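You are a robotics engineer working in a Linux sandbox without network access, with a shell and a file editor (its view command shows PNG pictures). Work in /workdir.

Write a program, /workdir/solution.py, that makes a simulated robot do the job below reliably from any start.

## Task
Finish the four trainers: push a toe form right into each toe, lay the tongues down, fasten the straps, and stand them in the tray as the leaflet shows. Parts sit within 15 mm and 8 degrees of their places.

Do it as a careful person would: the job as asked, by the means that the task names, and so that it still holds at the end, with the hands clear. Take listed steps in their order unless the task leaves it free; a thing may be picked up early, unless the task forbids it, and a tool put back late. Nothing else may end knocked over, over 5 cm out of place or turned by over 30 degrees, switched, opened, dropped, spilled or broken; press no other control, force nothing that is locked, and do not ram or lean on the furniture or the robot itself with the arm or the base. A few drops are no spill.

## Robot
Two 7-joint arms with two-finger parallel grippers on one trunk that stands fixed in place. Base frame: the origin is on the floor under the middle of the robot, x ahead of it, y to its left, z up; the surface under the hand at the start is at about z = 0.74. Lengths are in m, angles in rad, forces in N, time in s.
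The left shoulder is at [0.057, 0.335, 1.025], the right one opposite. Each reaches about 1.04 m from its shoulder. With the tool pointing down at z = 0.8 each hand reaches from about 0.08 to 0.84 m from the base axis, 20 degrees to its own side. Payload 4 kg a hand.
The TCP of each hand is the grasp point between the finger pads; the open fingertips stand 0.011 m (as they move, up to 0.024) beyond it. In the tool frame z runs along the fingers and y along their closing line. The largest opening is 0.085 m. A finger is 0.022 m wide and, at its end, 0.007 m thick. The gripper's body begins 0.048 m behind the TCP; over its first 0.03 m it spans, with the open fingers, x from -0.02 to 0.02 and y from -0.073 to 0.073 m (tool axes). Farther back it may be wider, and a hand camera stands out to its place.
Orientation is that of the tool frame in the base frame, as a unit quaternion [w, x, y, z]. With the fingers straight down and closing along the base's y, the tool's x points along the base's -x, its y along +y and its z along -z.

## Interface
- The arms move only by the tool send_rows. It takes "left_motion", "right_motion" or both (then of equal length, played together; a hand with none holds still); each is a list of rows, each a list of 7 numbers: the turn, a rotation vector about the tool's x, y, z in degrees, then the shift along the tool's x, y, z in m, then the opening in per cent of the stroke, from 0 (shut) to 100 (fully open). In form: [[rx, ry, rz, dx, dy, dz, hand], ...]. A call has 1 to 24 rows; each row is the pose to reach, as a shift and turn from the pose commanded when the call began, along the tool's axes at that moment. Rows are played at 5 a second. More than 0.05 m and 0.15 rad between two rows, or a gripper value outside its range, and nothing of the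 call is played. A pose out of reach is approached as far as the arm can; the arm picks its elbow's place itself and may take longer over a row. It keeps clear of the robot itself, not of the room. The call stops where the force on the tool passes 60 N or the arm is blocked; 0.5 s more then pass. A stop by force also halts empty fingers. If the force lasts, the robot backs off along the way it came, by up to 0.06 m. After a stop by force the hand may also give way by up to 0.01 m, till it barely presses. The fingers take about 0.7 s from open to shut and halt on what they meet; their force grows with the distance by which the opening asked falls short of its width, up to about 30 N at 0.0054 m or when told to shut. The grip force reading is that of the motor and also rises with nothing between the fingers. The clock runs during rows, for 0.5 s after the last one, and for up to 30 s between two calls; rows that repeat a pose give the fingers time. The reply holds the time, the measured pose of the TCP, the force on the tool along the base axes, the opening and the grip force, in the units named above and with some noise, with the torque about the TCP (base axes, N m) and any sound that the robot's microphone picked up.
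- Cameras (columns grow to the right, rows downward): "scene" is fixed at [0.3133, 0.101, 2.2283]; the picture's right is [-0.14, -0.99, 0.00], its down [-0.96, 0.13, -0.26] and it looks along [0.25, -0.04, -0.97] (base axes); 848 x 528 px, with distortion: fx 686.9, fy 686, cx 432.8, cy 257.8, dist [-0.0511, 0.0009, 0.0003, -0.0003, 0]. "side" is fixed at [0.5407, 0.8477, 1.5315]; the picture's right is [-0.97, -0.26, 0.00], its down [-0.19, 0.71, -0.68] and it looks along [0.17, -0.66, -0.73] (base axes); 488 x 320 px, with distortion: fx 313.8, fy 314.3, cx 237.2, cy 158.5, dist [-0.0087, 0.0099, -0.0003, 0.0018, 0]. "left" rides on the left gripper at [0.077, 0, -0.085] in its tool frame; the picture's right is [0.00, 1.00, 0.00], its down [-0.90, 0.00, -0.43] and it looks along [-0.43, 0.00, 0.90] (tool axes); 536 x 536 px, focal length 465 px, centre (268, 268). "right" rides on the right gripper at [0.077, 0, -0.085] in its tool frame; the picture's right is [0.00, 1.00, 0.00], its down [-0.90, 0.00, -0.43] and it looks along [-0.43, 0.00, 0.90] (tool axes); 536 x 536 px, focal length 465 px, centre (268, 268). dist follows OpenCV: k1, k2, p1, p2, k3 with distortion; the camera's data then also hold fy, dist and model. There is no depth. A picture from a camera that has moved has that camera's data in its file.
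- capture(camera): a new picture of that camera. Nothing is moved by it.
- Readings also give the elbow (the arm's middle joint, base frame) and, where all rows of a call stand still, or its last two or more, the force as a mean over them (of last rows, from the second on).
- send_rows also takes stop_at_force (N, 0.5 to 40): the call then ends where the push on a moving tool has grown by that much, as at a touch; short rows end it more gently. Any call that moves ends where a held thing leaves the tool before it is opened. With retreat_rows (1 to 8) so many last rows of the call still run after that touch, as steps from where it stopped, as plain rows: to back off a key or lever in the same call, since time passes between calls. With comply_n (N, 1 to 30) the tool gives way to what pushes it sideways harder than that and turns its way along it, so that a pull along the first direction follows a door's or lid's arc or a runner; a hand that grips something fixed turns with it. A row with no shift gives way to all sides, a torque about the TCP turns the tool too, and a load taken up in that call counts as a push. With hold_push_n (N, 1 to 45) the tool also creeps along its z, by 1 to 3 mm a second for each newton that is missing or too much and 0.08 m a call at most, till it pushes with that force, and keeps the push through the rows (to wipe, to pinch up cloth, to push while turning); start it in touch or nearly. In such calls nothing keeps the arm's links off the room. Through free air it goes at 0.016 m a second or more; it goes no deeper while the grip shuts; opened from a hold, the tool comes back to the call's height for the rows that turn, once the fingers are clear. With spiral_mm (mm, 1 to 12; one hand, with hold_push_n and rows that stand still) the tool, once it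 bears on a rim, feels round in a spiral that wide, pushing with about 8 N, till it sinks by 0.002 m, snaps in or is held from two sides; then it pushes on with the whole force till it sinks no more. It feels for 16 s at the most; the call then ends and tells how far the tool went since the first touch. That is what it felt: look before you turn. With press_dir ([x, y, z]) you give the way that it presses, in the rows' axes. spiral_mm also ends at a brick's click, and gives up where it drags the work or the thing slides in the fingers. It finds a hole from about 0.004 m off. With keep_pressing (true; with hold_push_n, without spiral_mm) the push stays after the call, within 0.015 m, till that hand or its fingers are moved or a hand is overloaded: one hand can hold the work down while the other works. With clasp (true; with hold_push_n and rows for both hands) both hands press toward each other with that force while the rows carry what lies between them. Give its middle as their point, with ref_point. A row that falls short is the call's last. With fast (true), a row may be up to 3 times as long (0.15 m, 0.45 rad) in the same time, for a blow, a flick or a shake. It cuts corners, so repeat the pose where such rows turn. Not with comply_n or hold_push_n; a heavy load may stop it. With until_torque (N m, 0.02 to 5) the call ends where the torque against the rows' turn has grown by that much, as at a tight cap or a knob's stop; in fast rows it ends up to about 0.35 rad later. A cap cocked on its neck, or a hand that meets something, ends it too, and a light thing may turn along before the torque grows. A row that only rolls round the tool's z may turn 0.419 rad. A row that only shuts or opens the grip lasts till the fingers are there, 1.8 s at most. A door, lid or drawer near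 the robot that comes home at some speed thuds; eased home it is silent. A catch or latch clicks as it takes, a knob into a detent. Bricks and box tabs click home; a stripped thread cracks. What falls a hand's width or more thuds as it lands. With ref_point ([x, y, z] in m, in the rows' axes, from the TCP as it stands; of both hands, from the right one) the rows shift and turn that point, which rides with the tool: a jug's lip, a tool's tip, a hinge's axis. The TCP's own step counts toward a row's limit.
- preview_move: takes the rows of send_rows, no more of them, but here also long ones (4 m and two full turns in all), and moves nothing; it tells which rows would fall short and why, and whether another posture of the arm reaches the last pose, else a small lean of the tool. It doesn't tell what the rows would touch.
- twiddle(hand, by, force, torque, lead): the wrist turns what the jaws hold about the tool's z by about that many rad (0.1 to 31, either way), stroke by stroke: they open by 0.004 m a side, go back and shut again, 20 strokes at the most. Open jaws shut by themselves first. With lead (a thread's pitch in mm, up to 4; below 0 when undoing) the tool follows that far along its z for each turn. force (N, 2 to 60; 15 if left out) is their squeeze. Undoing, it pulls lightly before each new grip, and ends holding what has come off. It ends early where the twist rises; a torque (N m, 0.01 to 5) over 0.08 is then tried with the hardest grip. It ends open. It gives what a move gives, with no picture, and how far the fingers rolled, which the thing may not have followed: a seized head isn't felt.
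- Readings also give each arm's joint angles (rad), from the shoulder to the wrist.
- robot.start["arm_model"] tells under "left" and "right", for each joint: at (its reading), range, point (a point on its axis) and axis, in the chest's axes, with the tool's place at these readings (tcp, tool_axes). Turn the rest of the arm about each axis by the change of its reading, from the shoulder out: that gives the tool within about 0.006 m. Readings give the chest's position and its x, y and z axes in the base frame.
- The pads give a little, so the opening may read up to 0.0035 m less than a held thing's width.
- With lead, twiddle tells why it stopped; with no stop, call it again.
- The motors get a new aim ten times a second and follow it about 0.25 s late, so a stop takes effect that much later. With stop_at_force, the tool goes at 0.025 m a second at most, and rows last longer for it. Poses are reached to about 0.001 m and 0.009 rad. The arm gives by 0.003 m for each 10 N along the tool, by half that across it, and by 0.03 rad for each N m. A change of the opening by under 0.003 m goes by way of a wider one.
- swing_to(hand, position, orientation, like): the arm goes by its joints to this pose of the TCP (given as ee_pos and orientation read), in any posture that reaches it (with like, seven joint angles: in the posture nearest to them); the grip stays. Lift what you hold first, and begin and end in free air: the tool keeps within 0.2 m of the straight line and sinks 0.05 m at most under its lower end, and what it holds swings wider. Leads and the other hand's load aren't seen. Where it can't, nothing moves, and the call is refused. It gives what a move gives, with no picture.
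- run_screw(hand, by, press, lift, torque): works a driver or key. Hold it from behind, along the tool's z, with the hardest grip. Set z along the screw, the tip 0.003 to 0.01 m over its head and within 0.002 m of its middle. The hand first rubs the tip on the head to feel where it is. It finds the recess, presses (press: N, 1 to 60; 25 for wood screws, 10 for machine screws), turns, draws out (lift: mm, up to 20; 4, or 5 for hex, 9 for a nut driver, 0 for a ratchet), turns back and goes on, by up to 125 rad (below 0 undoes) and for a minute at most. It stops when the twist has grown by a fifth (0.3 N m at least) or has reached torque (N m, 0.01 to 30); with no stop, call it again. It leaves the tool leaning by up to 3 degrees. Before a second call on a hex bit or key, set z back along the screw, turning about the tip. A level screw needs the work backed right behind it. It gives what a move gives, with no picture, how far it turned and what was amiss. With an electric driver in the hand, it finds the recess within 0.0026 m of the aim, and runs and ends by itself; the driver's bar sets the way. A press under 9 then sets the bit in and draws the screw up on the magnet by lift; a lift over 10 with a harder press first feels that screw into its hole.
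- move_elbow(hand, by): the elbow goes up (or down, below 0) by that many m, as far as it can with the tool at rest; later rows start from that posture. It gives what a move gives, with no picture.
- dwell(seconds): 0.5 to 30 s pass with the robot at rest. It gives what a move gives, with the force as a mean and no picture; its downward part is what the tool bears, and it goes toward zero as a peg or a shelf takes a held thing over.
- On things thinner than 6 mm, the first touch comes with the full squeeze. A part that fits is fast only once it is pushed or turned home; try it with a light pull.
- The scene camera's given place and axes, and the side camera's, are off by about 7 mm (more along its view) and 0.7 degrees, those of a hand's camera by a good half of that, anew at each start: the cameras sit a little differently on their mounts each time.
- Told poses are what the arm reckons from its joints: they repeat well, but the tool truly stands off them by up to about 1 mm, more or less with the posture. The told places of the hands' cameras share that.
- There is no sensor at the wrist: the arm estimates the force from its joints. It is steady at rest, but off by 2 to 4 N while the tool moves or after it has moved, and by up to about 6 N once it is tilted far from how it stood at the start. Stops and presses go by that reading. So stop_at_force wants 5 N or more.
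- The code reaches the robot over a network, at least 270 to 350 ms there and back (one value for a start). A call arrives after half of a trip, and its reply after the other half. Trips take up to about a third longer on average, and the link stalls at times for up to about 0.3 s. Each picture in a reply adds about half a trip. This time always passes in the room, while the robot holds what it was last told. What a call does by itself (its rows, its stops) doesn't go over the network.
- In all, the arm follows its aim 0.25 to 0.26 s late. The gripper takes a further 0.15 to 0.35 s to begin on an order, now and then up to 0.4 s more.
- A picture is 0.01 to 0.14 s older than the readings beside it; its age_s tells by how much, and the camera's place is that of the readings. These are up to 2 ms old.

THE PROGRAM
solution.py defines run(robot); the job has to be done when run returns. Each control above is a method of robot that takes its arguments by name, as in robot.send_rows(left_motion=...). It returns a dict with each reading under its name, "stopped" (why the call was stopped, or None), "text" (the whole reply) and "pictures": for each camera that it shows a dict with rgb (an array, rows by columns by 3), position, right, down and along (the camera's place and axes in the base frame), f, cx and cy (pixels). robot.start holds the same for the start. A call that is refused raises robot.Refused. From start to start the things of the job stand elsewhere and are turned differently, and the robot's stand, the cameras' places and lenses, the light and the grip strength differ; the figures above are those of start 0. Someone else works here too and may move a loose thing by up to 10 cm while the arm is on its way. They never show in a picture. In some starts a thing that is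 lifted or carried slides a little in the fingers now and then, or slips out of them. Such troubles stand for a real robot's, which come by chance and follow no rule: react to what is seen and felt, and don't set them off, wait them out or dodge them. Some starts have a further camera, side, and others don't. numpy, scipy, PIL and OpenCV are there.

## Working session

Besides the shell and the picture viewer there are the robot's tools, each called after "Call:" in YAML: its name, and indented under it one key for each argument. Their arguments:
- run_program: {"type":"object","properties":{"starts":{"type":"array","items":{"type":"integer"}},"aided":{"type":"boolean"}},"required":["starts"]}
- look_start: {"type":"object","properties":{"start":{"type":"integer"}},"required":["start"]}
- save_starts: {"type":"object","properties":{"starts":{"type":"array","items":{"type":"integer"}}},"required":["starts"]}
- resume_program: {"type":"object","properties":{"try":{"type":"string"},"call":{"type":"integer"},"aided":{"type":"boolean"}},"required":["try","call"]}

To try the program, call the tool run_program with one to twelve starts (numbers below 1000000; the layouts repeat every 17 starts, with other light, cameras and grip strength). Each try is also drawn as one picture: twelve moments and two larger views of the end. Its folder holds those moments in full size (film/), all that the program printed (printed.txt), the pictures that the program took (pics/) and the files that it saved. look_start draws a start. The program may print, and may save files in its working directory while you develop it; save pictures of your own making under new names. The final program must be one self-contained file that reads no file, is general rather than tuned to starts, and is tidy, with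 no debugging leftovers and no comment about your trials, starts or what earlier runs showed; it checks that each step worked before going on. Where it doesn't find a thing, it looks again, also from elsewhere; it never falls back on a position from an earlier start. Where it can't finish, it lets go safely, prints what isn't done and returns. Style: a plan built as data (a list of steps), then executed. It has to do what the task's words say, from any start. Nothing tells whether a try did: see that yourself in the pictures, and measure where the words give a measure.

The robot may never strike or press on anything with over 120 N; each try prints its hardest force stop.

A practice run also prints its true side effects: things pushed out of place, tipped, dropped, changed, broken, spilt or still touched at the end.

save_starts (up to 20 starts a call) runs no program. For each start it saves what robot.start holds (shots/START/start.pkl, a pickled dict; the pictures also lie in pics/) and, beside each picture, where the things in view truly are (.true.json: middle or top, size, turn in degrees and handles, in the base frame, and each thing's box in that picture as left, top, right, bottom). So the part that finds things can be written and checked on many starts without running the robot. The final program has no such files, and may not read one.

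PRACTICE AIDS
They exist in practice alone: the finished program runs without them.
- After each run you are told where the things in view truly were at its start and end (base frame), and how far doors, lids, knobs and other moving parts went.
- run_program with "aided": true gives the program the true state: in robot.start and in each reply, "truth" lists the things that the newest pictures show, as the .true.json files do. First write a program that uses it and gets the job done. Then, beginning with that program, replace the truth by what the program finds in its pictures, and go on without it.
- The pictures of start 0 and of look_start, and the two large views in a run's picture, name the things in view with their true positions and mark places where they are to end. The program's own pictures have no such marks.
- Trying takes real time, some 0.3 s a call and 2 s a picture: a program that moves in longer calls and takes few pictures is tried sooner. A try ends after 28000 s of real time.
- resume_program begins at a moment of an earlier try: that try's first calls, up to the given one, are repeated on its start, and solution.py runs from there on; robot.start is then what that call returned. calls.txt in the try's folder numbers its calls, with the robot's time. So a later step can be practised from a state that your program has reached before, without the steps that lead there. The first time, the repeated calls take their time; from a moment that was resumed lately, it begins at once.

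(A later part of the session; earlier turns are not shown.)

```bash
cd /workdir && wc -l src/* && cat src/1_geometry.py src/2_*.py
```

```text
  138 src/1_geometry.py
  150 src/2_shapes.py
  428 src/3_vision.py
  182 src/4_arms.py
  176 src/5_planner.py
  257 src/6_motions.py
   77 src/7_bench.py
  462 src/8_worker.py
   58 src/9_plan.py
 1928 total
"""Finish four trainers: toe forms in, tongues down, straps fastened, then into the tray.

The hand cameras find the things by fitting their known shapes to the pictures. Each motion is
chosen from a family of tool poses that is checked for reach and for room, and each step of the
plan is checked by sight before the next one begins.

Poses are 4x4 matrices in metres, angles are in degrees. A thing's own frame has its origin under
its middle, x toward its toe or nose and z up; shapes are given in that frame in millimetres.
"""
import heapq
import itertools
import math
from collections import Counter
from contextlib import suppress
from dataclasses import dataclass, replace
from functools import lru_cache, partial

import cv2
import numpy as np
from scipy.optimize import least_squares
from scipy.spatial import cKDTree
from scipy.spatial.transform import Rotation

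HANDS = ("left", "right")
TABLE_Z = 0.74
FULL_GAP = 0.085


class Setback(Exception):
    """Something did not work; the step it belongs to may be tried again."""


# ---------------------------------------------------------------------------------- geometry

def mm(*values):
    return np.array(values, float) / 1000


def turn(axis, degrees):
    c, s = math.cos(math.radians(degrees)), math.sin(math.radians(degrees))
    i, j = {"x": (1, 2), "y": (2, 0), "z": (0, 1)}[axis]
    matrix = np.eye(3)
    matrix[i, i], matrix[i, j], matrix[j, i], matrix[j, j] = c, -s, s, c
    return matrix


def pose(position=(0, 0, 0), rotation=None):
    matrix = np.eye(4)
    matrix[:3, 3] = position
    if rotation is not None:
        matrix[:3, :3] = rotation
    return matrix


def level(x, y, yaw, z=0.0):
    return pose((x, y, z), turn("z", yaw))


def heading(frame):
    return math.degrees(math.atan2(frame[1, 0], frame[0, 0]))


def wrapped(degrees):
    return (degrees + 180) % 360 - 180


def inverse(frame):
    return pose(-frame[:3, :3].T @ frame[:3, 3], frame[:3, :3].T)


def carry(frame, points):
    return np.asarray(points) @ frame[:3, :3].T + frame[:3, 3]


def shifted(frame, x=0.0, y=0.0, z=0.0):
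    return pose((x, y, z)) @ frame


def apart(a, b):
    """Level distance and difference of heading between two poses."""
    return math.dist(a[:2, 3], b[:2, 3]), abs(wrapped(heading(a) - heading(b)))


def aim(yaw=0.0, pitch=0.0, roll=0.0, spin=0.0):
    """Tool rotation: fingers down and camera ahead, then leaning ahead and to the left."""
    lean = turn("z", yaw) @ turn("x", roll) @ turn("y", -pitch)
    return lean @ turn("z", spin) @ np.diag([1.0, -1.0, -1.0])


def subdivided(start, goals, step, degrees=7.5):
    """Poses after start that lead through the goals in steps no larger than those given."""
    poses = []
    for goal in goals:
        shift = goal[:3, 3] - start[:3, 3]
        twist = Rotation.from_matrix(start[:3, :3].T @ goal[:3, :3]).as_rotvec()
        count = max(1, math.ceil(np.linalg.norm(shift) / step),
                    math.ceil(math.degrees(np.linalg.norm(twist)) / degrees))
        shares = np.arange(1, count + 1)[:, None] / count
        turns = Rotation.from_rotvec(shares * twist).as_matrix()
        poses += [pose(start[:3, 3] + share * shift, start[:3, :3] @ part)
                  for share, part in zip(shares, turns)]
        start = goal
    return poses


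def ring(half, z=None):
    """Closed outline in metres from its left half in millimetres."""
    left = np.array([row if z is None else (*row, z) for row in half], float) / 1000
    return np.vstack([left, left[::-1] * (1, -1, 1)])


def resampled(line, count):
    run = np.r_[0, np.cumsum(np.linalg.norm(np.diff(line, axis=0), axis=1))]
    marks = np.linspace(0, run[-1], count)
    return np.column_stack([np.interp(marks, run, column) for column in line.T])


def skin(*lines, spacing=0.008):
    """Points on the surface that spans the given lines."""
    length = max(np.linalg.norm(np.diff(line, axis=0), axis=1).sum() for line in lines)
    lines = [resampled(line, math.ceil(length / spacing) + 1) for line in lines]
    points = [lines[0]]
    for lower, upper in zip(lines, lines[1:]):
        points += [np.linspace(a, b, math.ceil(math.dist(a, b) / spacing) + 1)[1:]
                   for a, b in zip(lower, upper)]
    return np.vstack(points)


def corners(boxes):
    """Corner points of boxes given as rows (x0, x1, y0, y1, z0, z1)."""
    picks = list(itertools.product((0, 1), (2, 3), (4, 5)))
    return np.asarray(boxes)[:, picks]


def ramp(value, low, high):
    return np.clip((value - low) / (high - low), 0, 1)


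# ------------------------------------------------------------------------------------ shapes

SOLE = [(-113, 0), (-110, 15), (-100, 29), (-85, 37), (-65, 38), (-40, 38), (-10, 40), (20, 42),
        (50, 43), (80, 38), (100, 30), (114, 17), (121, 0)]
UPPER = [(-103, 0), (-98, 16), (-80, 28), (-50, 34), (-20, 38), (20, 39), (50, 38), (80, 32),
         (100, 22), (113, 0)]
COLLAR = [(-113, 0, 102), (-109, 11, 101), (-97, 19, 96), (-80, 23, 86), (-60, 28, 81),
          (-45, 31, 85), (-30, 33, 88), (-10, 33, 81), (10, 30, 73), (24, 17, 69), (30, 0, 68)]
OPENING = [(-104, 0, 102), (-100, 9, 99), (-80, 15, 86), (-60, 19, 81), (-45, 22, 85),
           (-30, 25, 88), (-10, 26, 80), (5, 22, 73), (18, 14, 68), (24, 0, 66)]
INSOLE = [(-100, 0), (-98, 16), (-80, 26), (-50, 27), (-20, 28), (20, 33), (100, 30)]
TOE_MESH = [(68, 0, 57), (66, 11, 56), (58, 20, 56), (50, 26, 54), (70, 25, 51), (90, 19, 49),
            (102, 10, 48), (106, 0, 48)]
TONGUE = [(0, 0, 0), (-8, 22, 3), (-11, 27, 30), (-10, 27, 50), (-7, 16, 66), (-3, 0, 73)]
STRAP_OPEN = [(38, 62), (54, 80), (65, 111), (84, 130), (85, 150), (70, 173)]
STRAP_SHUT = [(39, 62), (34, 80), (20, 92), (0, 96), (-20, 92), (-34, 80), (-40, 60)]
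FORM_SECTIONS = [(-57.5, 15.3, 39.2), (-45, 21.1, 38.8), (-30, 25.4, 37.7), (-15, 29.3, 36),
                 (0, 30.1, 33.5), (15, 29.8, 30.4), (30, 27.9, 26.8), (42, 23.3, 22.5),
                 (50, 17.5, 17.5), (55, 10.1, 10.4), (57.5, 5.1, 1.3)]
FORM_ARCHES = [np.array([mm(x, width * math.cos(t), height * abs(math.sin(t)) ** 1.22)
                         for t in np.linspace(0, math.pi, 11)])
               for x, width, height in FORM_SECTIONS]
WAIST = 0.0493  # a form's width where it is gripped
WAIST_HEIGHT = 0.015  # just under its shoulders, which keep it from sliding out
FORM_TAPER = 0.62  # by how much the width lessens for each unit of height
FORK = 0.038  # the opening that fits round a form's rear without squeezing it
FORM_SPREAD = 40  # mm from its middle at which a form bears on the table, on the whole
TRAY_HALF = mm(131, 212)
TRAY_HEIGHT = 0.024
TRAY_FLOOR = 0.005
BAY_WIDTH = 0.104


def disc(x, z, radius):
    angles = np.linspace(0, 2 * math.pi, 12, endpoint=False)
    return np.array([mm(x + radius * math.cos(t), radius * math.sin(t), z) for t in angles])


def rectangle(half_x, half_y, z):
    return np.array([(-half_x, -half_y, z), (half_x, -half_y, z), (half_x, half_y, z),
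                     (-half_x, half_y, z), (-half_x, -half_y, z)])


def tongue_outline(down):
    return carry(pose(mm(31, 0, 68), turn("y", -60 if down else 0)), ring(TONGUE))


def strap_edges(side, shut):
    bends = STRAP_SHUT if shut else STRAP_OPEN
    return [np.array([mm(x, side * y, z) for y, z in bends]) for x in (-8, 14)]


@lru_cache(maxsize=None)
def shoe_surface(side, tongue_down, strapped):
    tongue = tongue_outline(tongue_down)
    half = len(tongue) // 2
    return np.vstack([skin(ring(SOLE, 3), ring(SOLE, 27), ring(UPPER, 45), ring(COLLAR)),
                      skin(tongue[:half], tongue[[0, half]], tongue[half:][::-1]),
                      skin(*strap_edges(side, strapped))])


@dataclass(eq=False)
class Thing:
    pose: np.ndarray

    def cloud(self):
        return carry(self.pose, self.surface)

    def __str__(self):
        return type(self).__name__.lower()


@dataclass
class Seat:
    """How a form sits in a shoe."""

    shortfall: float = math.inf  # mm by which it is short of the toe
    skew: float = 0.0  # mm by which its sticker lies left of the middle
    standing: bool = False  # still nose down between the collars


@dataclass(eq=False)
class Shoe(Thing):
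    colour: str
    side: int  # where the strap is hinged: +1 (its left) on a right shoe, -1 on a left shoe
    seat: Seat = None
    tongue_down: bool = False
    strapped: bool = False

    @property
    def filled(self):
        return bool(self.seat) and self.seat.shortfall < 4.5 and abs(self.seat.skew) < 5.5

    @property
    def surface(self):
        return shoe_surface(self.side, self.tongue_down, self.strapped)

    def __str__(self):
        return f"{self.colour} {'right' if self.side > 0 else 'left'} trainer"


class Form(Thing):
    surface = skin(*FORM_ARCHES)


class Tray(Thing):
    """Its x runs along the bays, away from the wall that is labelled for the heels."""

    surface = np.vstack(
        [skin(rectangle(*TRAY_HALF, 0.008), rectangle(*TRAY_HALF, TRAY_HEIGHT),
              rectangle(*(TRAY_HALF - 0.004), TRAY_HEIGHT))]
        + [skin(np.array([(x, k * BAY_WIDTH, 0.012) for x in (-TRAY_HALF[0], TRAY_HALF[0])]))
           for k in (-1, 0, 1)])

    def bay(self, number):
        """Middle of a bay's floor, counted from the left as seen from the heel side."""
        return self.pose @ pose((0, (1.5 - number) * BAY_WIDTH, TRAY_FLOOR))

    def holds(self, point):
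        return bool(np.all(np.abs(carry(inverse(self.pose), point)[:2]) < TRAY_HALF))


class Leaflet(Thing):
    """A card folded like a tent; its origin is the middle of its front edge."""

    edges = [mm((x, -210, z), (x, 210, z)) for x, z in ((0, 0), (170, 235), (220, 0))]
    surface = skin(*edges, spacing=0.012)


def finger_reach(gap):
    """How far the fingertips stand beyond the TCP; they swing forward as they close."""
    return 0.011 + 0.95 * (math.sqrt(0.05715 ** 2 - (gap / 2 - 0.005) ** 2) - 0.0431)


def hand_boxes(gap):
    """The half y > 0 of the hand as boxes in the tool frame, from the fingertip to the wrist."""
    h, tip, wide = 500 * gap, 1000 * finger_reach(gap), gap / FULL_GAP
    return mm((-11, 11, h, h + 8, tip - 10, tip),
              (-11, 11, h, h + 14, tip - 40, tip - 10),
              (-14, 14, h, h + 22, tip - 46, tip - 38),
              (-20, 20, h, h + 31, tip - 60, tip - 45),
              (-20, 20, 0, 46 + 27 * wide, tip - 75, tip - 60),
              (-20, 20, 0, 62 + 11 * wide, -95, tip - 75),
              (-38, 38, 0, 42, -165, -65),
              (30, 100, 0, 24, -120, -80),
              (-60, -30, 0, 20, -120, -84),
              (40, 95, 0, 45, -168, -140),
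              (-48, 48, 0, 48, -350, -140))
```

```bash
cd /workdir && cat src/4_*.py src/5_*.py
```

```text
# -------------------------------------------------------------------------------------- arms

class Arm:
    """Kinematics of one arm. Joint angles are in radians, a row for each of several postures."""

    def __init__(self, start, side):
        model = start["arm_model"][side]
        chest = pose(start["chest position"], np.array(start["chest axes"]).T)
        self.at, (self.low, self.high) = np.array(model["at"]), np.array(model["range"]).T
        self.points = carry(chest, model["point"])
        self.axes = np.array(model["axis"]) @ chest[:3, :3].T
        self.axes /= np.linalg.norm(self.axes, axis=1, keepdims=True)
        self.tool = chest @ pose(model["tcp"], np.array(model["tool_axes"]).T)
        self.screws = np.zeros((7, 4, 4))
        self.screws[:, :3, :3] = np.cross(np.eye(3), self.axes[:, None])
        self.screws[:, :3, 3] = np.cross(self.points, self.axes)
        (self.upright,), (joints,), (axes,) = self.forward(np.zeros((1, 7)))
        self.senses = np.sign(axes[range(7), [2, 1, 2, 1, 2, 1, 2]])
        self.shoulder = np.r_[joints[0, :2], joints[1, 2]]
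        self.upper, self.fore, self.wrist = np.diff([*joints[[1, 3, 5], 2], self.upright[2, 3]])
        self.reach = self.upper + self.fore - 0.007

    def forward(self, angles):
        change = (angles - self.at)[..., None, None]
        links = (np.eye(4) + np.sin(change) * self.screws
                 + (1 - np.cos(change)) * (self.screws @ self.screws))
        frames = np.stack(list(itertools.accumulate(links.swapaxes(0, 1), np.matmul)), 1)
        joints = (frames[..., :3, :3] @ self.points[..., None])[..., 0] + frames[..., :3, 3]
        axes = (frames[..., :3, :3] @ self.axes[..., None])[..., 0]
        return frames[:, -1] @ self.tool, joints, axes

    def toward(self, angles, goal, rounds):
        """Least change of the joints that brings the tool to a pose, and what is still amiss."""
        for _ in range(rounds):
            tool, joints, axes = self.forward(angles)
            error = np.hstack([goal[:3, 3] - tool[:, :3, 3],
                               0.15 * np.cross(tool[:, :3, :3], goal[None, :3, :3], axis=1).sum(2)])
            slopes = np.dstack([np.cross(axes, tool[:, None, :3, 3] - joints), 0.3 * axes])
            gram = slopes.swapaxes(1, 2) @ slopes + 5e-5 * np.eye(6)
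            change = (slopes @ np.linalg.solve(gram, error[..., None]))[..., 0]
            change /= np.maximum(1, np.abs(change).max(1, keepdims=True) / 0.2)
            angles = np.clip(angles + change, self.low, self.high)
        return angles, np.linalg.norm(error, axis=1)

    def wrist_offset(self, tool):
        return tool[:3, 3] - self.wrist * tool[:3, 2] - self.shoulder

    def reaches(self, tool):
        return 0.30 < np.linalg.norm(self.wrist_offset(tool)) <= self.reach

    def drawn_in(self, tool, spare=0.002):
        """The pose, moved level toward the shoulder if it is out of reach."""
        offset = self.wrist_offset(tool)
        most = math.sqrt(max((self.reach - spare) ** 2 - offset[2] ** 2, 0))
        return shifted(tool, *offset[:2] * min(0, most / np.linalg.norm(offset[:2]) - 1))

    def bearing(self, place):
        return math.degrees(math.atan2(place[1] - self.shoulder[1], place[0] - self.shoulder[0]))

    def postures(self, tool):
        """Postures for a pose, with the elbow swung to several places and the wrist either way."""
        offset = self.wrist_offset(tool)
        distance = np.linalg.norm(offset)
        ahead = offset / distance
        aside = np.cross((0, 0, 1), ahead) / np.linalg.norm(ahead[:2])
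        along = (self.upper ** 2 - self.fore ** 2 + distance ** 2) / (2 * distance)
        out = math.sqrt(max(self.upper ** 2 - along ** 2, 1e-4))

        def point_at(frame, direction, sign=None):
            x, y, z = frame.T @ direction
            sign = sign or math.copysign(1, x)
            twist, bend = math.atan2(sign * y, sign * x), sign * math.atan2(math.hypot(x, y), z)
            return [twist, bend], frame @ Rotation.from_euler("ZY", (twist, bend)).as_matrix()

        seeds = []
        for swing, sign in itertools.product(np.radians([0, 12, -12, 25, -25, 45, -45]), (1, -1)):
            elbow = along * ahead + out * (math.cos(swing) * np.cross(ahead, aside)
                                           + math.sin(swing) * aside)
            shoulder_angles, frame = point_at(np.eye(3), elbow)
            elbow_angles, frame = point_at(frame, offset - elbow, 1)
            wrist_angles, frame = point_at(frame, tool[:3, 2], sign)
            spin = math.radians(heading(frame.T @ tool[:3, :3] @ self.upright[:3, :3].T))
            seeds.append(self.senses * (shoulder_angles + elbow_angles + wrist_angles + [spin]))
        angles, error = self.toward(np.clip(seeds, self.low, self.high), tool, 8)
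        return angles[error < 0.0005]

    def follow(self, angles, path):
        """Joint angles (posture, step, joint) along a path, for the postures that can keep to it."""
        trail, worst = [angles], np.zeros(len(angles))
        for goal in path:
            angles, error = self.toward(angles, goal, 3)
            trail.append(angles)
            worst = np.maximum(worst, error)
        return np.stack(trail, 1)[worst < 0.001]


class Hand:
    """One arm with its gripper and camera, as the robot's controls drive them."""

    def __init__(self, robot, side):
        self.robot, self.side, self.arm = robot, side, Arm(robot.start, side)
        self.mount = CAMERA_MOUNT
        self.rest = pose(self.arm.shoulder + (0.38, 0, 0.07), aim(pitch=10))
        self.load = self.grip = None  # the held thing, posed in the tool frame, and how it is held
        self.read(robot.start)
        self.asked_pose, self.asked_gap = self.pose, self.gap

    def read(self, reply):
        """Take in the readings. A form tapers, so the opening tells how far it has slid down."""
        w, x, y, z = reply[f"{self.side}_orientation"]
        tool = pose(reply[f"{self.side}_ee_pos"], Rotation.from_quat((x, y, z, w)).as_matrix())
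        gap = float(np.clip(reply[f"{self.side}_finger_gap"], 0, FULL_GAP))
        if isinstance(self.load, Form) and abs(gap - self.gap) < 0.012:
            upward = (tool[2, :3] + self.pose[2, :3]) / 2
            self.load.pose = shifted(self.load.pose, *upward * (gap - self.gap) / FORM_TAPER)
        self.pose, self.gap, self.angles = tool, gap, np.array(reply[f"{self.side}_joint angles"])

    def move(self, goals, step=0.03, touch=None):
        """Go through the poses. False if the tool was stopped, as by a touch of that force."""
        path = subdivided(self.asked_pose, goals, step, min(7.5, 600 * step))
        options = {"stop_at_force": touch} if touch else {}
        while path:
            part, path = path[:24], path[24:]
            rows = [np.r_[Rotation.from_matrix(change[:3, :3]).as_rotvec(degrees=True),
                          change[:3, 3], 100 * self.asked_gap / FULL_GAP].tolist()
                    for change in inverse(self.asked_pose) @ np.array(part)]
            reply = self.robot.send_rows(**{f"{self.side}_motion": rows}, **options)
            self.read(reply)
            if not reply["stopped"] and "out of reach" not in reply["text"]:
                self.asked_pose = part[-1]
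                continue
            self.asked_pose = self.pose
            distances = [math.dist(self.pose[:3, 3], tool[:3, 3]) for tool in part]
            if "left the tool" in str(reply["stopped"]) and not self.load:
                path = subdivided(self.pose, part[np.argmin(distances):] + path, step)
            elif reply["stopped"] or distances[-1] > 0.003:
                return False
        return True

    def must_move(self, goals, step=0.03, touch=None):
        if not self.move(goals, step, touch):
            raise Setback(f"the {self.side} hand was stopped on its way")

    def set_gap(self, gap):
        gap = min(gap, FULL_GAP)
        if abs(gap - self.asked_gap) > 0.001:
            self.asked_gap = gap
            self.move([self.asked_pose] * 3)

    def swing(self, goal, posture):
        x, y, z, w = Rotation.from_matrix(goal[:3, :3]).as_quat().tolist()
        try:
            reply = self.robot.swing_to(hand=self.side, position=goal[:3, 3].tolist(),
                                        orientation=[w, x, y, z], like=posture.tolist())
        except self.robot.Refused:
            return False
        self.read(reply)
        self.asked_pose = self.pose if reply["stopped"] else goal
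        return not reply["stopped"]

    def capture(self):
        return self.robot.capture(camera=self.side)["pictures"][self.side]

    def picture(self):
        return Picture(self.capture(), self.mount, self.gap)

    def take(self, thing, grip):
        self.set_gap(grip.width - grip.squeeze)
        self.load, self.grip = replace(thing, pose=inverse(grip.tool)), grip

    def feels_something(self):
        return self.gap > self.asked_gap + 0.0012

    def feel_hold(self):
        if not self.feels_something() or abs(self.gap - self.grip.width) > 0.005 + self.grip.width / 10:
            raise Setback(f"the {self.side} hand has no proper hold")

    def held(self):
        """The held thing where it is now, in a list that is empty if there is none."""
        return [replace(self.load, pose=self.pose @ self.load.pose)] if self.load else []


# ---------------------------------------------------------------------------------- planning

SAFE_Z = TABLE_Z + 0.215
WALL_GAP = 0.012  # beyond the table's sides everything counts as wall
LEAST_ROOM = 0.002
AMPLE_ROOM = 0.012
STRAP_GIVE = mm(0, 0, 0, 4, 0, 0)  # the hand's sides may brush the strap of the shoe they work on


@dataclass
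class Leg:
    goals: list
    gap: float
    work: Thing = None  # what the fingers, but not the rest of the hand, may touch
    load: Thing = None  # what is carried clear of everything, posed in the tool frame


@dataclass
class Motion:
    cost: float
    hand: Hand
    legs: list
    purpose: object = None
    entry: np.ndarray = None
    posture: np.ndarray = None


@lru_cache(maxsize=None)
def hand_shape(gap):
    boxes = hand_boxes(gap)
    outline = corners(boxes).reshape(-1, 3)
    return np.float32(boxes), np.vstack([outline, outline * (1, -1, 1)])


def distance_to_boxes(tools, boxes, cloud):
    local = np.float32((cloud - tools[:, None, :3, 3]) @ tools[:, :3, :3]).reshape(-1, 3)
    local[:, 1] = np.abs(local[:, 1])
    low, high = boxes[:, ::2], boxes[:, 1::2]
    near = local[np.all((local > low.min(0) - AMPLE_ROOM) & (local < high.max(0) + AMPLE_ROOM), 1)]
    outside = np.maximum(0, np.maximum(low - near[:, None], near[:, None] - high))
    return math.sqrt((outside ** 2).sum(2).min(initial=AMPLE_ROOM ** 2))


class Planner:
    """Chooses among motions, given the things that they have to keep clear of."""

    def __init__(self, table, things):
        self.right, self.left = table.right - WALL_GAP, table.left + WALL_GAP
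        self.cloud = np.vstack([np.zeros((1, 3))] + [thing.cloud() for thing in things])
        self.tree = cKDTree(self.cloud)

    def wall_room(self, points):
        return min(points[..., 1].min() - self.right, self.left - points[..., 1].max())

    def room_for(self, points):
        nearest = self.tree.query(points.reshape(-1, 3), distance_upper_bound=0.02)[0].min()
        return min(nearest - 0.003, self.wall_room(points), AMPLE_ROOM)

    def room(self, tools, leg):
        tools = np.array(tools)
        boxes, outline = hand_shape(leg.gap)

        def swept(points):
            return points @ tools[:, :3, :3].swapaxes(1, 2) + tools[:, None, :3, 3]

        points = swept(outline)
        low, high = points.min((0, 1)) - AMPLE_ROOM, points.max((0, 1)) + AMPLE_ROOM
        if points[..., 2].min() < TABLE_Z + 0.001 or self.wall_room(points) < LEAST_ROOM:
            return 0
        if leg.work and distance_to_boxes(tools, boxes[3:] - STRAP_GIVE, leg.work.cloud()) == 0:
            return 0
        near = self.cloud[np.all((self.cloud > low) & (self.cloud < high), 1)]
        room = min(self.wall_room(points), distance_to_boxes(tools, boxes, near))
        if leg.load and room >= LEAST_ROOM:
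            room = min(room, self.room_for(swept(leg.load.cloud()[::2])))
        return room

    def raised(self, hand, tool, leg):
        """The pose, lifted over everything on the table and kept well off the walls."""
        points = carry(tool, np.vstack([hand_shape(leg.gap)[1]]
                                       + ([leg.load.cloud()] if leg.load else [])))
        aside = (max(0, self.right + 0.03 - points[:, 1].min())
                 + min(0, self.left - 0.03 - points[:, 1].max()))
        rise = max(0, SAFE_Z - points[:, 2].min())
        return hand.arm.drawn_in(shifted(tool, 0, aside, rise), 0.012)

    def strain(self, arm, trails):
        """How unwelcome each trail of joint angles is; infinite where the arm would not fit."""
        joints = arm.forward(trails.reshape(-1, 7))[1].reshape(*trails.shape, 3)
        ys = joints[:, :, [3, 5], 1]
        wall = np.minimum(ys - self.right, self.left - ys).min((1, 2)) - 0.058
        slack = np.minimum(trails - arm.low, arm.high - trails).min(1)
        fastest = np.abs(np.diff(trails, axis=1)).max((1, 2), initial=0)
        cost = (4 * (np.maximum(0, 0.45 - slack) ** 2).sum(1) + 3 * ramp(wall, 0.04, 0) ** 2
                + 10 * np.maximum(0, fastest - 0.25)
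                + (trails ** 2).mean(1) @ (0.03, 0, 0.1, 0, 0.15, 0, 0.03))
        fits = (wall > 0) & (slack.min(1) > 0.06) & (joints[:, :, 3, 2].min(1) > SAFE_Z + 0.05)
        return np.where(fits, cost, np.inf)

    def posture_for(self, hand, entry, path):
        """The best posture in which to begin a path, with its cost."""
        trails = hand.arm.follow(hand.arm.postures(entry), path)
        if not len(trails):
            return math.inf, None
        costs = self.strain(hand.arm, trails)
        choice = (costs + 0.02 * ((trails[:, 0] - hand.angles) ** 2).sum(1)).argmin()
        return costs[choice], trails[choice, 0]

    def swing_is_clear(self, hand, posture):
        trail = np.linspace(hand.angles, posture, 16)[1:]
        return (self.room(hand.arm.forward(trail)[0], Leg([], hand.gap, load=hand.load)) > 0
                and np.isfinite(self.strain(hand.arm, trail[None, 2:])[0]))

    def low_way(self, motion):
        """A way to a motion's start that keeps the held thing low, if the arm can go it."""
        hand, goals = motion.hand, [goal for leg in motion.legs for goal in leg.goals]
        start, leg = hand.asked_pose, Leg([], hand.gap, load=hand.load)
        for top in start[2, 3] + np.arange(0, 0.16, 0.03):
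            ends = [shifted(tool, z=max(0, top - tool[2, 3])) for tool in (start, goals[0])]
            way = [hand.arm.drawn_in(tool) for tool in subdivided(start, ends + goals[:1], 0.025, 7)]
            if self.room(subdivided(start, way, 0.012, 5), leg) > 0.008:
                trails = hand.arm.follow(hand.angles[None], subdivided(start, way + goals, 0.03))
                if len(trails) and self.strain(hand.arm, trails)[0] < 4:
                    return way
        return None

    def rough_cost(self, motion):
        """The cost as far as the given poses alone tell it."""
        arm = motion.hand.arm
        if not all(arm.reaches(goal) for leg in motion.legs for goal in leg.goals):
            return math.inf
        return motion.cost + self.crowding((leg.goals, leg) for leg in motion.legs)

    def crowding(self, stretches):
        least = AMPLE_ROOM
        for tools, leg in stretches:
            least = min(least, self.room(tools, leg))
            if least < LEAST_ROOM:
                return math.inf
        return 3 * ramp(least, AMPLE_ROOM, LEAST_ROOM) ** 2

    def complete(self, motion):
        """The motion with its way in from above, a last leg back up, its posture and full cost."""
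        hand, first, last = motion.hand, motion.legs[0], motion.legs[-1]
        entry = self.raised(hand, first.goals[0], first)
        legs = motion.legs + [replace(last, goals=[self.raised(hand, last.goals[-1], last)])]
        starts = [entry] + [leg.goals[-1] for leg in legs]
        cost = motion.cost + self.crowding((subdivided(start, leg.goals, 0.012, 5), leg)
                                           for start, leg in zip(starts, legs))
        if math.isinf(cost):
            return replace(motion, cost=cost)
        path = subdivided(entry, [goal for leg in legs for goal in leg.goals], 0.03)
        strain, posture = self.posture_for(hand, entry, path)
        return replace(motion, cost=cost + strain, legs=legs, entry=entry, posture=posture)

    def ranked(self, motions):
        """The feasible motions, roughly the cheapest first; each is worked out only when due."""
        queue = [(motion.cost, number, 0, motion) for number, motion in enumerate(motions)]
        heapq.heapify(queue)
        while queue:
            cost, number, stage, motion = heapq.heappop(queue)
            if stage == 2:
                yield motion
                continue
            if stage == 0:
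                cost = self.rough_cost(motion)
            else:
                motion = self.complete(motion)
                cost = motion.cost - 0.3
            if math.isfinite(cost):
                heapq.heappush(queue, (cost, number, stage + 1, motion))

    def best(self, motions):
        return next(self.ranked(motions), None)
```

```bash
cd /workdir && cat src/6_*.py src/7_*.py
```

```text
# --------------------------------------------------------------------- families of motions

@dataclass
class Grip:
    cost: float
    tool: np.ndarray  # in the thing's frame
    opening: float
    width: float
    squeeze: float  # by how much less than that width the fingers are asked for


def fingertips(place, rotation, gap=0.0):
    """The tool pose that has its fingertips at a place given in millimetres."""
    return pose(mm(*place) - finger_reach(gap) * rotation[:, 2], rotation)


def waist_grip(cost, x, pitch, roll=0, spin=0):
    """A form's sides are parallel only round its middle; the pads' lowest corners go to x."""
    rotation = aim(0, pitch, roll, spin)
    corner = 11 * rotation[:, 0] * -np.sign(round(rotation[2, 0], 3))
    height = 1000 * WAIST_HEIGHT - abs(roll) / 4
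    return Grip(cost, fingertips((x, 0, height) - corner, rotation, WAIST), 0.068, WAIST, 0.0043)


# Only a form that is held from behind can be led nose first into a shoe.
LEAD_GRIPS = [waist_grip((50 - pitch) / 15, -7, pitch) for pitch in (50, 45, 40)]
NOMINAL_HOLD = Form(inverse(LEAD_GRIPS[0].tool))
CARRY_GRIPS = [waist_grip((roll / 6) ** 2 + (pitch / 45) ** 2 + abs(x - 2) / 20, x, pitch, roll, spin)
               for x in (2, -4, 9) for pitch in range(-60, 61, 10) for spin in (0, 180)
               for roll in (0, 4, -4, 8, -8)]
SHOE_GRIPS = [Grip(((pitch - 5) / 20) ** 2, fingertips((-32, 0, 53), aim(0, pitch, 0, spin), 0.085),
                   0.085, 0.073, 0.073)
              for pitch in range(-35, 36, 5) for spin in (0, 180)]
COLLAR_GRIPS = [Grip(2 + (pitch / 25) ** 2,
                     fingertips((-52, 25 * side, 64), aim(10 * side, pitch, 0, spin), 0.008),
                     0.028, 0.008, 0.008)
                for side in (1, -1) for pitch in range(-30, 41, 10) for spin in (0, 180)]


def motion(cost, hand, legs, purpose=None):
    """A candidate motion; it costs more the farther the camera is turned round to the robot."""
    tool = legs[0].goals[-1]
    twist = wrapped(heading(tool) - hand.arm.bearing(tool[:3, 3]))
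    return Motion(cost + (twist / 150) ** 2, hand, legs, purpose)


def over(hand, tool, height):
    return hand.arm.drawn_in(shifted(tool, z=height))


def looks(hand, spot, height, table, yaws=None):
    """Camera poses that show a spot from that height over the table, steeply if possible."""
    for slant, yaw in itertools.product((8, 16, 24, 32, 40), yaws or (0, hand.arm.bearing(spot))):
        rotation = aim(yaw, 25.5 + slant)
        back = turn("z", yaw)[:, 0] * (TABLE_Z + height - spot[2]) * math.tan(math.radians(slant))
        x, y = spot[:2] - back[:2]
        if hand.load:
            y -= math.copysign(0.36 * (height - 0.05), y)
        camera = (x, np.clip(y, table.right + 0.1, table.left - 0.1), TABLE_Z + height)
        tool = pose(camera - rotation @ CAMERA_MOUNT[:3, 3], rotation)
        leg = Leg([tool], hand.gap if hand.load else FULL_GAP, load=hand.load)
        yield Motion(slant / 10 + abs(yaw) / 60, hand, [leg])


def label_looks(hand, tray, distance):
    spot = carry(tray.pose, (-TRAY_HALF[0], 0, 0.01))
    for slant, yaw in itertools.product((35, 28), (0, 20, -20, 35, -35)):
        rotation = aim(heading(tray.pose) + yaw, slant + 14)
        camera = spot - aim(heading(tray.pose) + yaw, slant)[:, 2] * (distance + 0.1)
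        tool = pose(camera - rotation @ CAMERA_MOUNT[:3, 3], rotation)
        yield Motion((35 - slant) / 10 + abs(yaw) / 40, hand, [Leg([tool], FULL_GAP)])


def picks(hand, form, grips):
    for grip in grips:
        tool = form.pose @ grip.tool
        if hand.arm.reaches(tool):
            load = replace(form, pose=inverse(grip.tool))
            yield motion(grip.cost, hand, [Leg([over(hand, tool, 0.05)], grip.opening, form),
                                           Leg([tool], grip.opening, form),
                                           Leg([over(hand, tool, 0.05)], grip.width),
                                           Leg([over(hand, tool, 0.08)], grip.width, load=load)],
                         grip)


def set_downs(hand, load, width, spots):
    for cost, spot in spots:
        tool = spot @ inverse(load.pose)
        yield motion(cost, hand, [Leg([over(hand, tool, 0.035)], width, load=load),
                                  Leg([tool], width),
                                  Leg([tool, over(hand, tool, 0.05)], width + 0.014)], spot)


def slides(form):
    """How a form can be pushed about: (spot and direction of the push, the poses it passes)."""
    rim = [(-57, 0, 0), (51, 0, 180)] + [
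        (x, side * y, -side * way) for side in (1, -1) for x, y, way in
        ((-44, 18, 78), (-28, 22, 85), (0, 26, 90), (24, 24, 98), (34, 21, 108))]
    for (x, y, way), count in itertools.product(rim, (3, 5, 7, 9)):
        push = turn("z", way)[:, 0]
        swing = (x * push[1] - y * push[0]) / FORM_SPREAD ** 2
        advance = 10 / (1 + (FORM_SPREAD * swing) ** 2)
        stride = level(*mm(*push[:2]) * advance, math.degrees(swing * advance))
        yield level(*mm(x, y), way), list(itertools.accumulate([form.pose] + [stride] * count,
                                                               np.matmul))


def run_up(tool, way, points):
    """How far the shut fingers can go that way before they meet one of the points."""
    boxes = hand_boxes(0)[:4]
    boxes[:, 2] = -boxes[:, 3]
    local = np.repeat(carry(inverse(tool), points), 2, axis=1)
    crossings = (local[:, None] - boxes) / np.repeat(way @ tool[:3, :3] + 1e-9, 2)
    enter, leave = np.sort(crossings.reshape(-1, 3, 2)).T
    return enter.max(0)[enter.max(0) < leave.min(0)].min(initial=math.inf)


def nudges(hand, spot, trail):
    """Shut fingers push or draw a form by a spot, so that it passes through the trail of poses."""
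    bearing = hand.arm.bearing(trail[0][:3, 3])
    tips = (4, 18) if spot[0, 3] < -0.02 else (4,)
    for pitch, yaw, tip in itertools.product((14, 20, 26, 32, 38, 45, 54), (0, 25, -25), tips):
        rotation = aim(bearing + yaw, pitch)
        place = mm(0, 0, tip + 11 * math.sin(math.radians(pitch)))

        def at(frame, standoff=0.0):
            tool, way = fingertips(1000 * carry(frame @ spot, place), rotation), (frame @ spot)[:3, 0]
            return shifted(tool, *way * (min(run_up(tool, way, Form(frame).cloud()), 0) - standoff))

        if hand.arm.reaches(begin := at(trail[0], 0.008)) and hand.arm.reaches(at(trail[-1])):
            end = at(trail[-1], 0.008)
            yield motion((pitch / 50) ** 2 + abs(yaw) / 80 + tip / 20 + 40 * max(spot[0, 3], 0), hand,
                         [Leg([over(hand, begin, 0.05)], 0), Leg([begin], 0),
                          Leg([at(frame) for frame in trail[1::2]], 0),
                          Leg([end, over(hand, end, 0.05)], 0)], trail[-1])


def fork_legs(shoe):
    """Round the tail of a form that is lodged between the collars, down with it, and away."""
    def tips_at(*points):
        return [shoe.pose @ fingertips((x, 0, z), aim(pitch=pitch), FORK) for x, z, pitch in points]

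    return [Leg(tips_at((-47.5, 116, 4)), WAIST + 0.012, shoe),
            Leg(tips_at((-41, 102, 4), (-39, 89, 8), (-36, 85, 12)), FORK, shoe),
            Leg(tips_at((-50, 125, 8)), FORK + 0.010, shoe)]


def form_easings(hand, shoe):
    yield motion(0, hand, fork_legs(shoe))


def insertions(hand, shoe, load):
    """Lodge a form nose first between the collars, then ease it through."""
    def rim_at(*points):
        return [shoe.pose @ pose(mm(x, 0, z), turn("y", dip)) @ pose(mm(7, 0, -2.5))
                @ inverse(load.pose) for x, z, dip in points]

    yield motion(0, hand, [Leg(rim_at((-84, 182, 58), (-72, 162, 58)), WAIST, shoe, load),
                           Leg(rim_at((-30, 95, 58), (-30.5, 92.5, 52), (-34, 92.5, 46)), WAIST, shoe),
                           *fork_legs(shoe)])


def strokes(hand, shoe, after, cost, lead, stroke, leave, gaps=(0, 0)):
    """Fingers come in, feel their way on a shoe and go on briskly; points are (x, y, z, rotation)."""
    def leg(points, gap, work):
        return Leg([shoe.pose @ fingertips(point[:3], point[3], gaps[0]) for point in points],
                   gap, work)

    return motion(cost, hand, [leg(lead, gaps[0], shoe), leg(stroke, gaps[0], after),
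                               leg(leave, gaps[1], after)])


def heel_strokes(hand, shoe):
    """One finger of the open hand slips down between heel and form and edges the form on."""
    for spin, pitch in itertools.product((90, -90), (0, 6)):
        def pad_at(*points):
            return [(x - 500 * FULL_GAP, 0, z - 500 * FULL_GAP * math.radians(pitch),
                     aim(0, pitch, 0, spin)) for x, z in points]

        yield strokes(hand, shoe, shoe, pitch / 3, pad_at((-83, 122)),
                      pad_at((-83, 77), (-94, 74), (-94, 63), (-84, 60), (-70, 52), (-44, 52)),
                      pad_at((-50, 55), (-50, 125)), (FULL_GAP, FULL_GAP))


def form_pushes(hand, shoe, seat=Seat(50)):
    """Shut fingers meet a form's tail high up, steer it to the middle and push it on."""
    meeting, aside = -22 - min(seat.shortfall, 52), np.clip(1.3 * seat.skew, -7, 7)
    behind = np.clip(meeting - 6, -79, -45)
    if seat.standing:
        behind, feel, push = -48, [(-48, 0, 52)], (-45, 0, 50)
    elif seat.shortfall > 38:
        feel, push = [(behind, 0, 84), (behind + 12, aside / 2, 79)], (-38, aside / 2, 58)
    else:
        feel, push = [(behind, 0, 52), (meeting, aside, 50)], (-8, 0, 50)
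    leave = [push] * 3 + [(push[0] - 14, 0, push[2] + 2), (push[0] - 20, 0, 125)]
    for pitch in (0, 6, -6, 12):
        yield strokes(hand, shoe, shoe, abs(pitch) / 6,
                      *([(*point, aim(pitch=pitch)) for point in points]
                        for points in ([(behind, 0, 135)], feel, leave)))


def form_presses(hand, shoe, seat=Seat(20)):
    """The fingers open between heel and form, and so press it home with a firmer push."""
    middle = np.clip(-22 - seat.shortfall, -66, -41)
    for spin, pitch in itertools.product((90, -90), (0, 6)):
        lean, behind = aim(0, pitch, 0, spin), min(middle, -55)
        yield strokes(hand, shoe, shoe, pitch / 3, [(behind, 0, 122, lean)],
                      [(behind, 0, 55, lean), (middle, 0, 55, lean)], [(middle, 0, 125, lean)],
                      (0, 0.052))


def tongue_strokes(hand, shoe):
    for pitch, roll in itertools.product((10, 0, 20, 30), (0, 12, -12)):
        lean = aim(0, pitch, roll)
        path = [(62, 128), (35, 128), (15, 124), (0, 118), (-10, 112), (-14, 106), (-14, 100)]
        yield strokes(hand, shoe, replace(shoe, tongue_down=True),
                      abs(pitch - 10) / 10 + abs(roll) / 8, [(62, 0, 165, lean)],
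                      [(x, 0, z, lean) for x, z in path], [(-8, 0, 150, lean)])


def strap_strokes(hand, shoe):
    for pitch, roll in itertools.product((5, -5, 15, 25), (0, 12, 24, 34, -12)):
        def at(y, z, share):
            return 5, shoe.side * y, z, aim(0, pitch, shoe.side * roll * share)

        outside = 100 - max(roll, 0) / 4
        path = [(outside, 157, 1), (75, 148, 0.8), (55, 135, 0.5), (40, 122, 0.2), (28, 112, 0),
                (20, 105, 0), (18, 100, 0), (18, 87, 0)]
        yield strokes(hand, shoe, replace(shoe, strapped=True),
                      abs(pitch - 5) / 10 + abs(roll) / 20, [at(outside, 195, 1)],
                      [at(*point) for point in path], [at(18, 140, 0)])


def shoe_moves(hand, shoe, goal, grips, heights):
    """Grip a shoe, take it at one of the heights to a goal, turning either way, and let go."""
    shortest = wrapped(heading(goal) - heading(shoe.pose))
    swings = [shortest] + ([shortest - math.copysign(360, shortest)] if abs(shortest) > 100 else [])
    for grip, height, swing in itertools.product(grips, heights, swings):
        begin, end = shoe.pose @ grip.tool, goal @ grip.tool
        if not (hand.arm.reaches(begin) and hand.arm.reaches(end)):
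            continue
        shares = np.linspace(0, 1, 2 + int(abs(swing) / 20))
        way = [hand.arm.drawn_in(level(*(shoe.pose + share * (goal - shoe.pose))[:2, 3],
                                       heading(shoe.pose) + share * swing, TABLE_Z + height)
                                 @ grip.tool) for share in shares]
        clear = min(height, 0.035)
        load = replace(shoe, pose=inverse(grip.tool))
        yield motion(grip.cost + 10 * height + abs(swing) / 360, hand,
                     [Leg([over(hand, begin, 0.06)], grip.opening, shoe),
                      Leg([begin], grip.opening, shoe),
                      Leg([shifted(begin, z=clear), way[0]], grip.width),
                      Leg(way[1:], grip.width, load=load),
                      Leg([shifted(end, z=clear), end], grip.width),
                      Leg([end, over(hand, end, 0.06)], grip.opening, replace(shoe, pose=goal))],
                     (grip, goal))


# ------------------------------------------------------------------- what is on the table

# The leaflet's order of the bays, from the left as seen from the heel side.
BAY_ORDER = [("blue", -1), ("blue", 1), ("green", -1), ("green", 1)]
LEAST_LIKENESS = {Shoe: 0.62, Form: 0.70, Tray: 0.72}


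class Bench:
    """Where the things are believed to be. Forms that are in a shoe or a hand are not listed."""

    def __init__(self):
        self.table = self.tray = self.leaflet = None
        self.shoes, self.forms = [], []
        self.missing = set()  # things that were not where they were last seen

    def things(self, *but):
        return [thing for thing in (*self.shoes, *self.forms, self.tray, self.leaflet)
                if thing and thing not in but and thing not in self.missing]

    def loose(self, *but):
        return self.things(self.tray, self.leaflet, *but)

    def planner(self, *but):
        return Planner(self.table, self.things(*but))

    def discover(self, pictures):
        """Add what these pictures show and is not known yet. True once everything is found."""
        self.table = find_table(pictures)
        for picture in pictures:
            known = {(shoe.colour, shoe.side) for shoe in self.shoes}
            for shoe in find_shoes(picture, [Shoe(None, *kind) for kind in BAY_ORDER], self.shoes):
                if (shoe.colour, shoe.side) not in known:
                    known.add((shoe.colour, shoe.side))
                    self.shoes.append(shoe)
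        self.tray = self.tray or find_tray(pictures, self.shoes)
        for picture in pictures:
            self.forms += [form for form in find_forms(picture, self.tray, self.loose())
                           if self.table.bears(form.pose[None, :2, 3])]
        if self.tray:
            self.leaflet = find_leaflet(pictures, self.table, self.things(self.leaflet))
        return len(self.shoes) == len(BAY_ORDER) <= len(self.forms) and bool(self.tray)

    def track(self, picture, held):
        """Bring the things that a picture shows up to date, and return them."""
        seen = []
        for thing in (*self.loose(), self.tray):
            mask = picture.besides(self.loose(thing) + held)
            if picture.in_view(thing, picture.free if thing is self.tray else mask) < 0.6:
                continue
            fitted = fit(thing, [(picture, mask)], 0.032 if thing is self.tray else 0.004)[1]
            if likeness(fitted, picture, mask) > LEAST_LIKENESS[type(thing)]:
                thing.pose = fitted.pose
                self.missing.discard(thing)
                seen.append(thing)
            else:
                self.missing.add(thing)
        return seen + self.rediscover(picture, held)

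    def rediscover(self, picture, held):
        seen = []
        for thing in filter(self.missing.__contains__, (*self.shoes, *self.forms, self.tray)):
            others = self.loose() + held
            if isinstance(thing, Shoe):
                found = find_shoes(picture, [thing], others)
            elif isinstance(thing, Form):
                found = find_forms(picture, self.tray, others)
            else:
                found = list(filter(None, [find_tray([picture], others)]))
                found += [Tray(tray.pose @ level(0, 0, 180)) for tray in found]
            if found:
                thing.pose = min(found, key=lambda new: np.dot(apart(new.pose, thing.pose),
                                                               (1, 0.001))).pose
                self.missing.discard(thing)
                seen.append(thing)
        return seen
```

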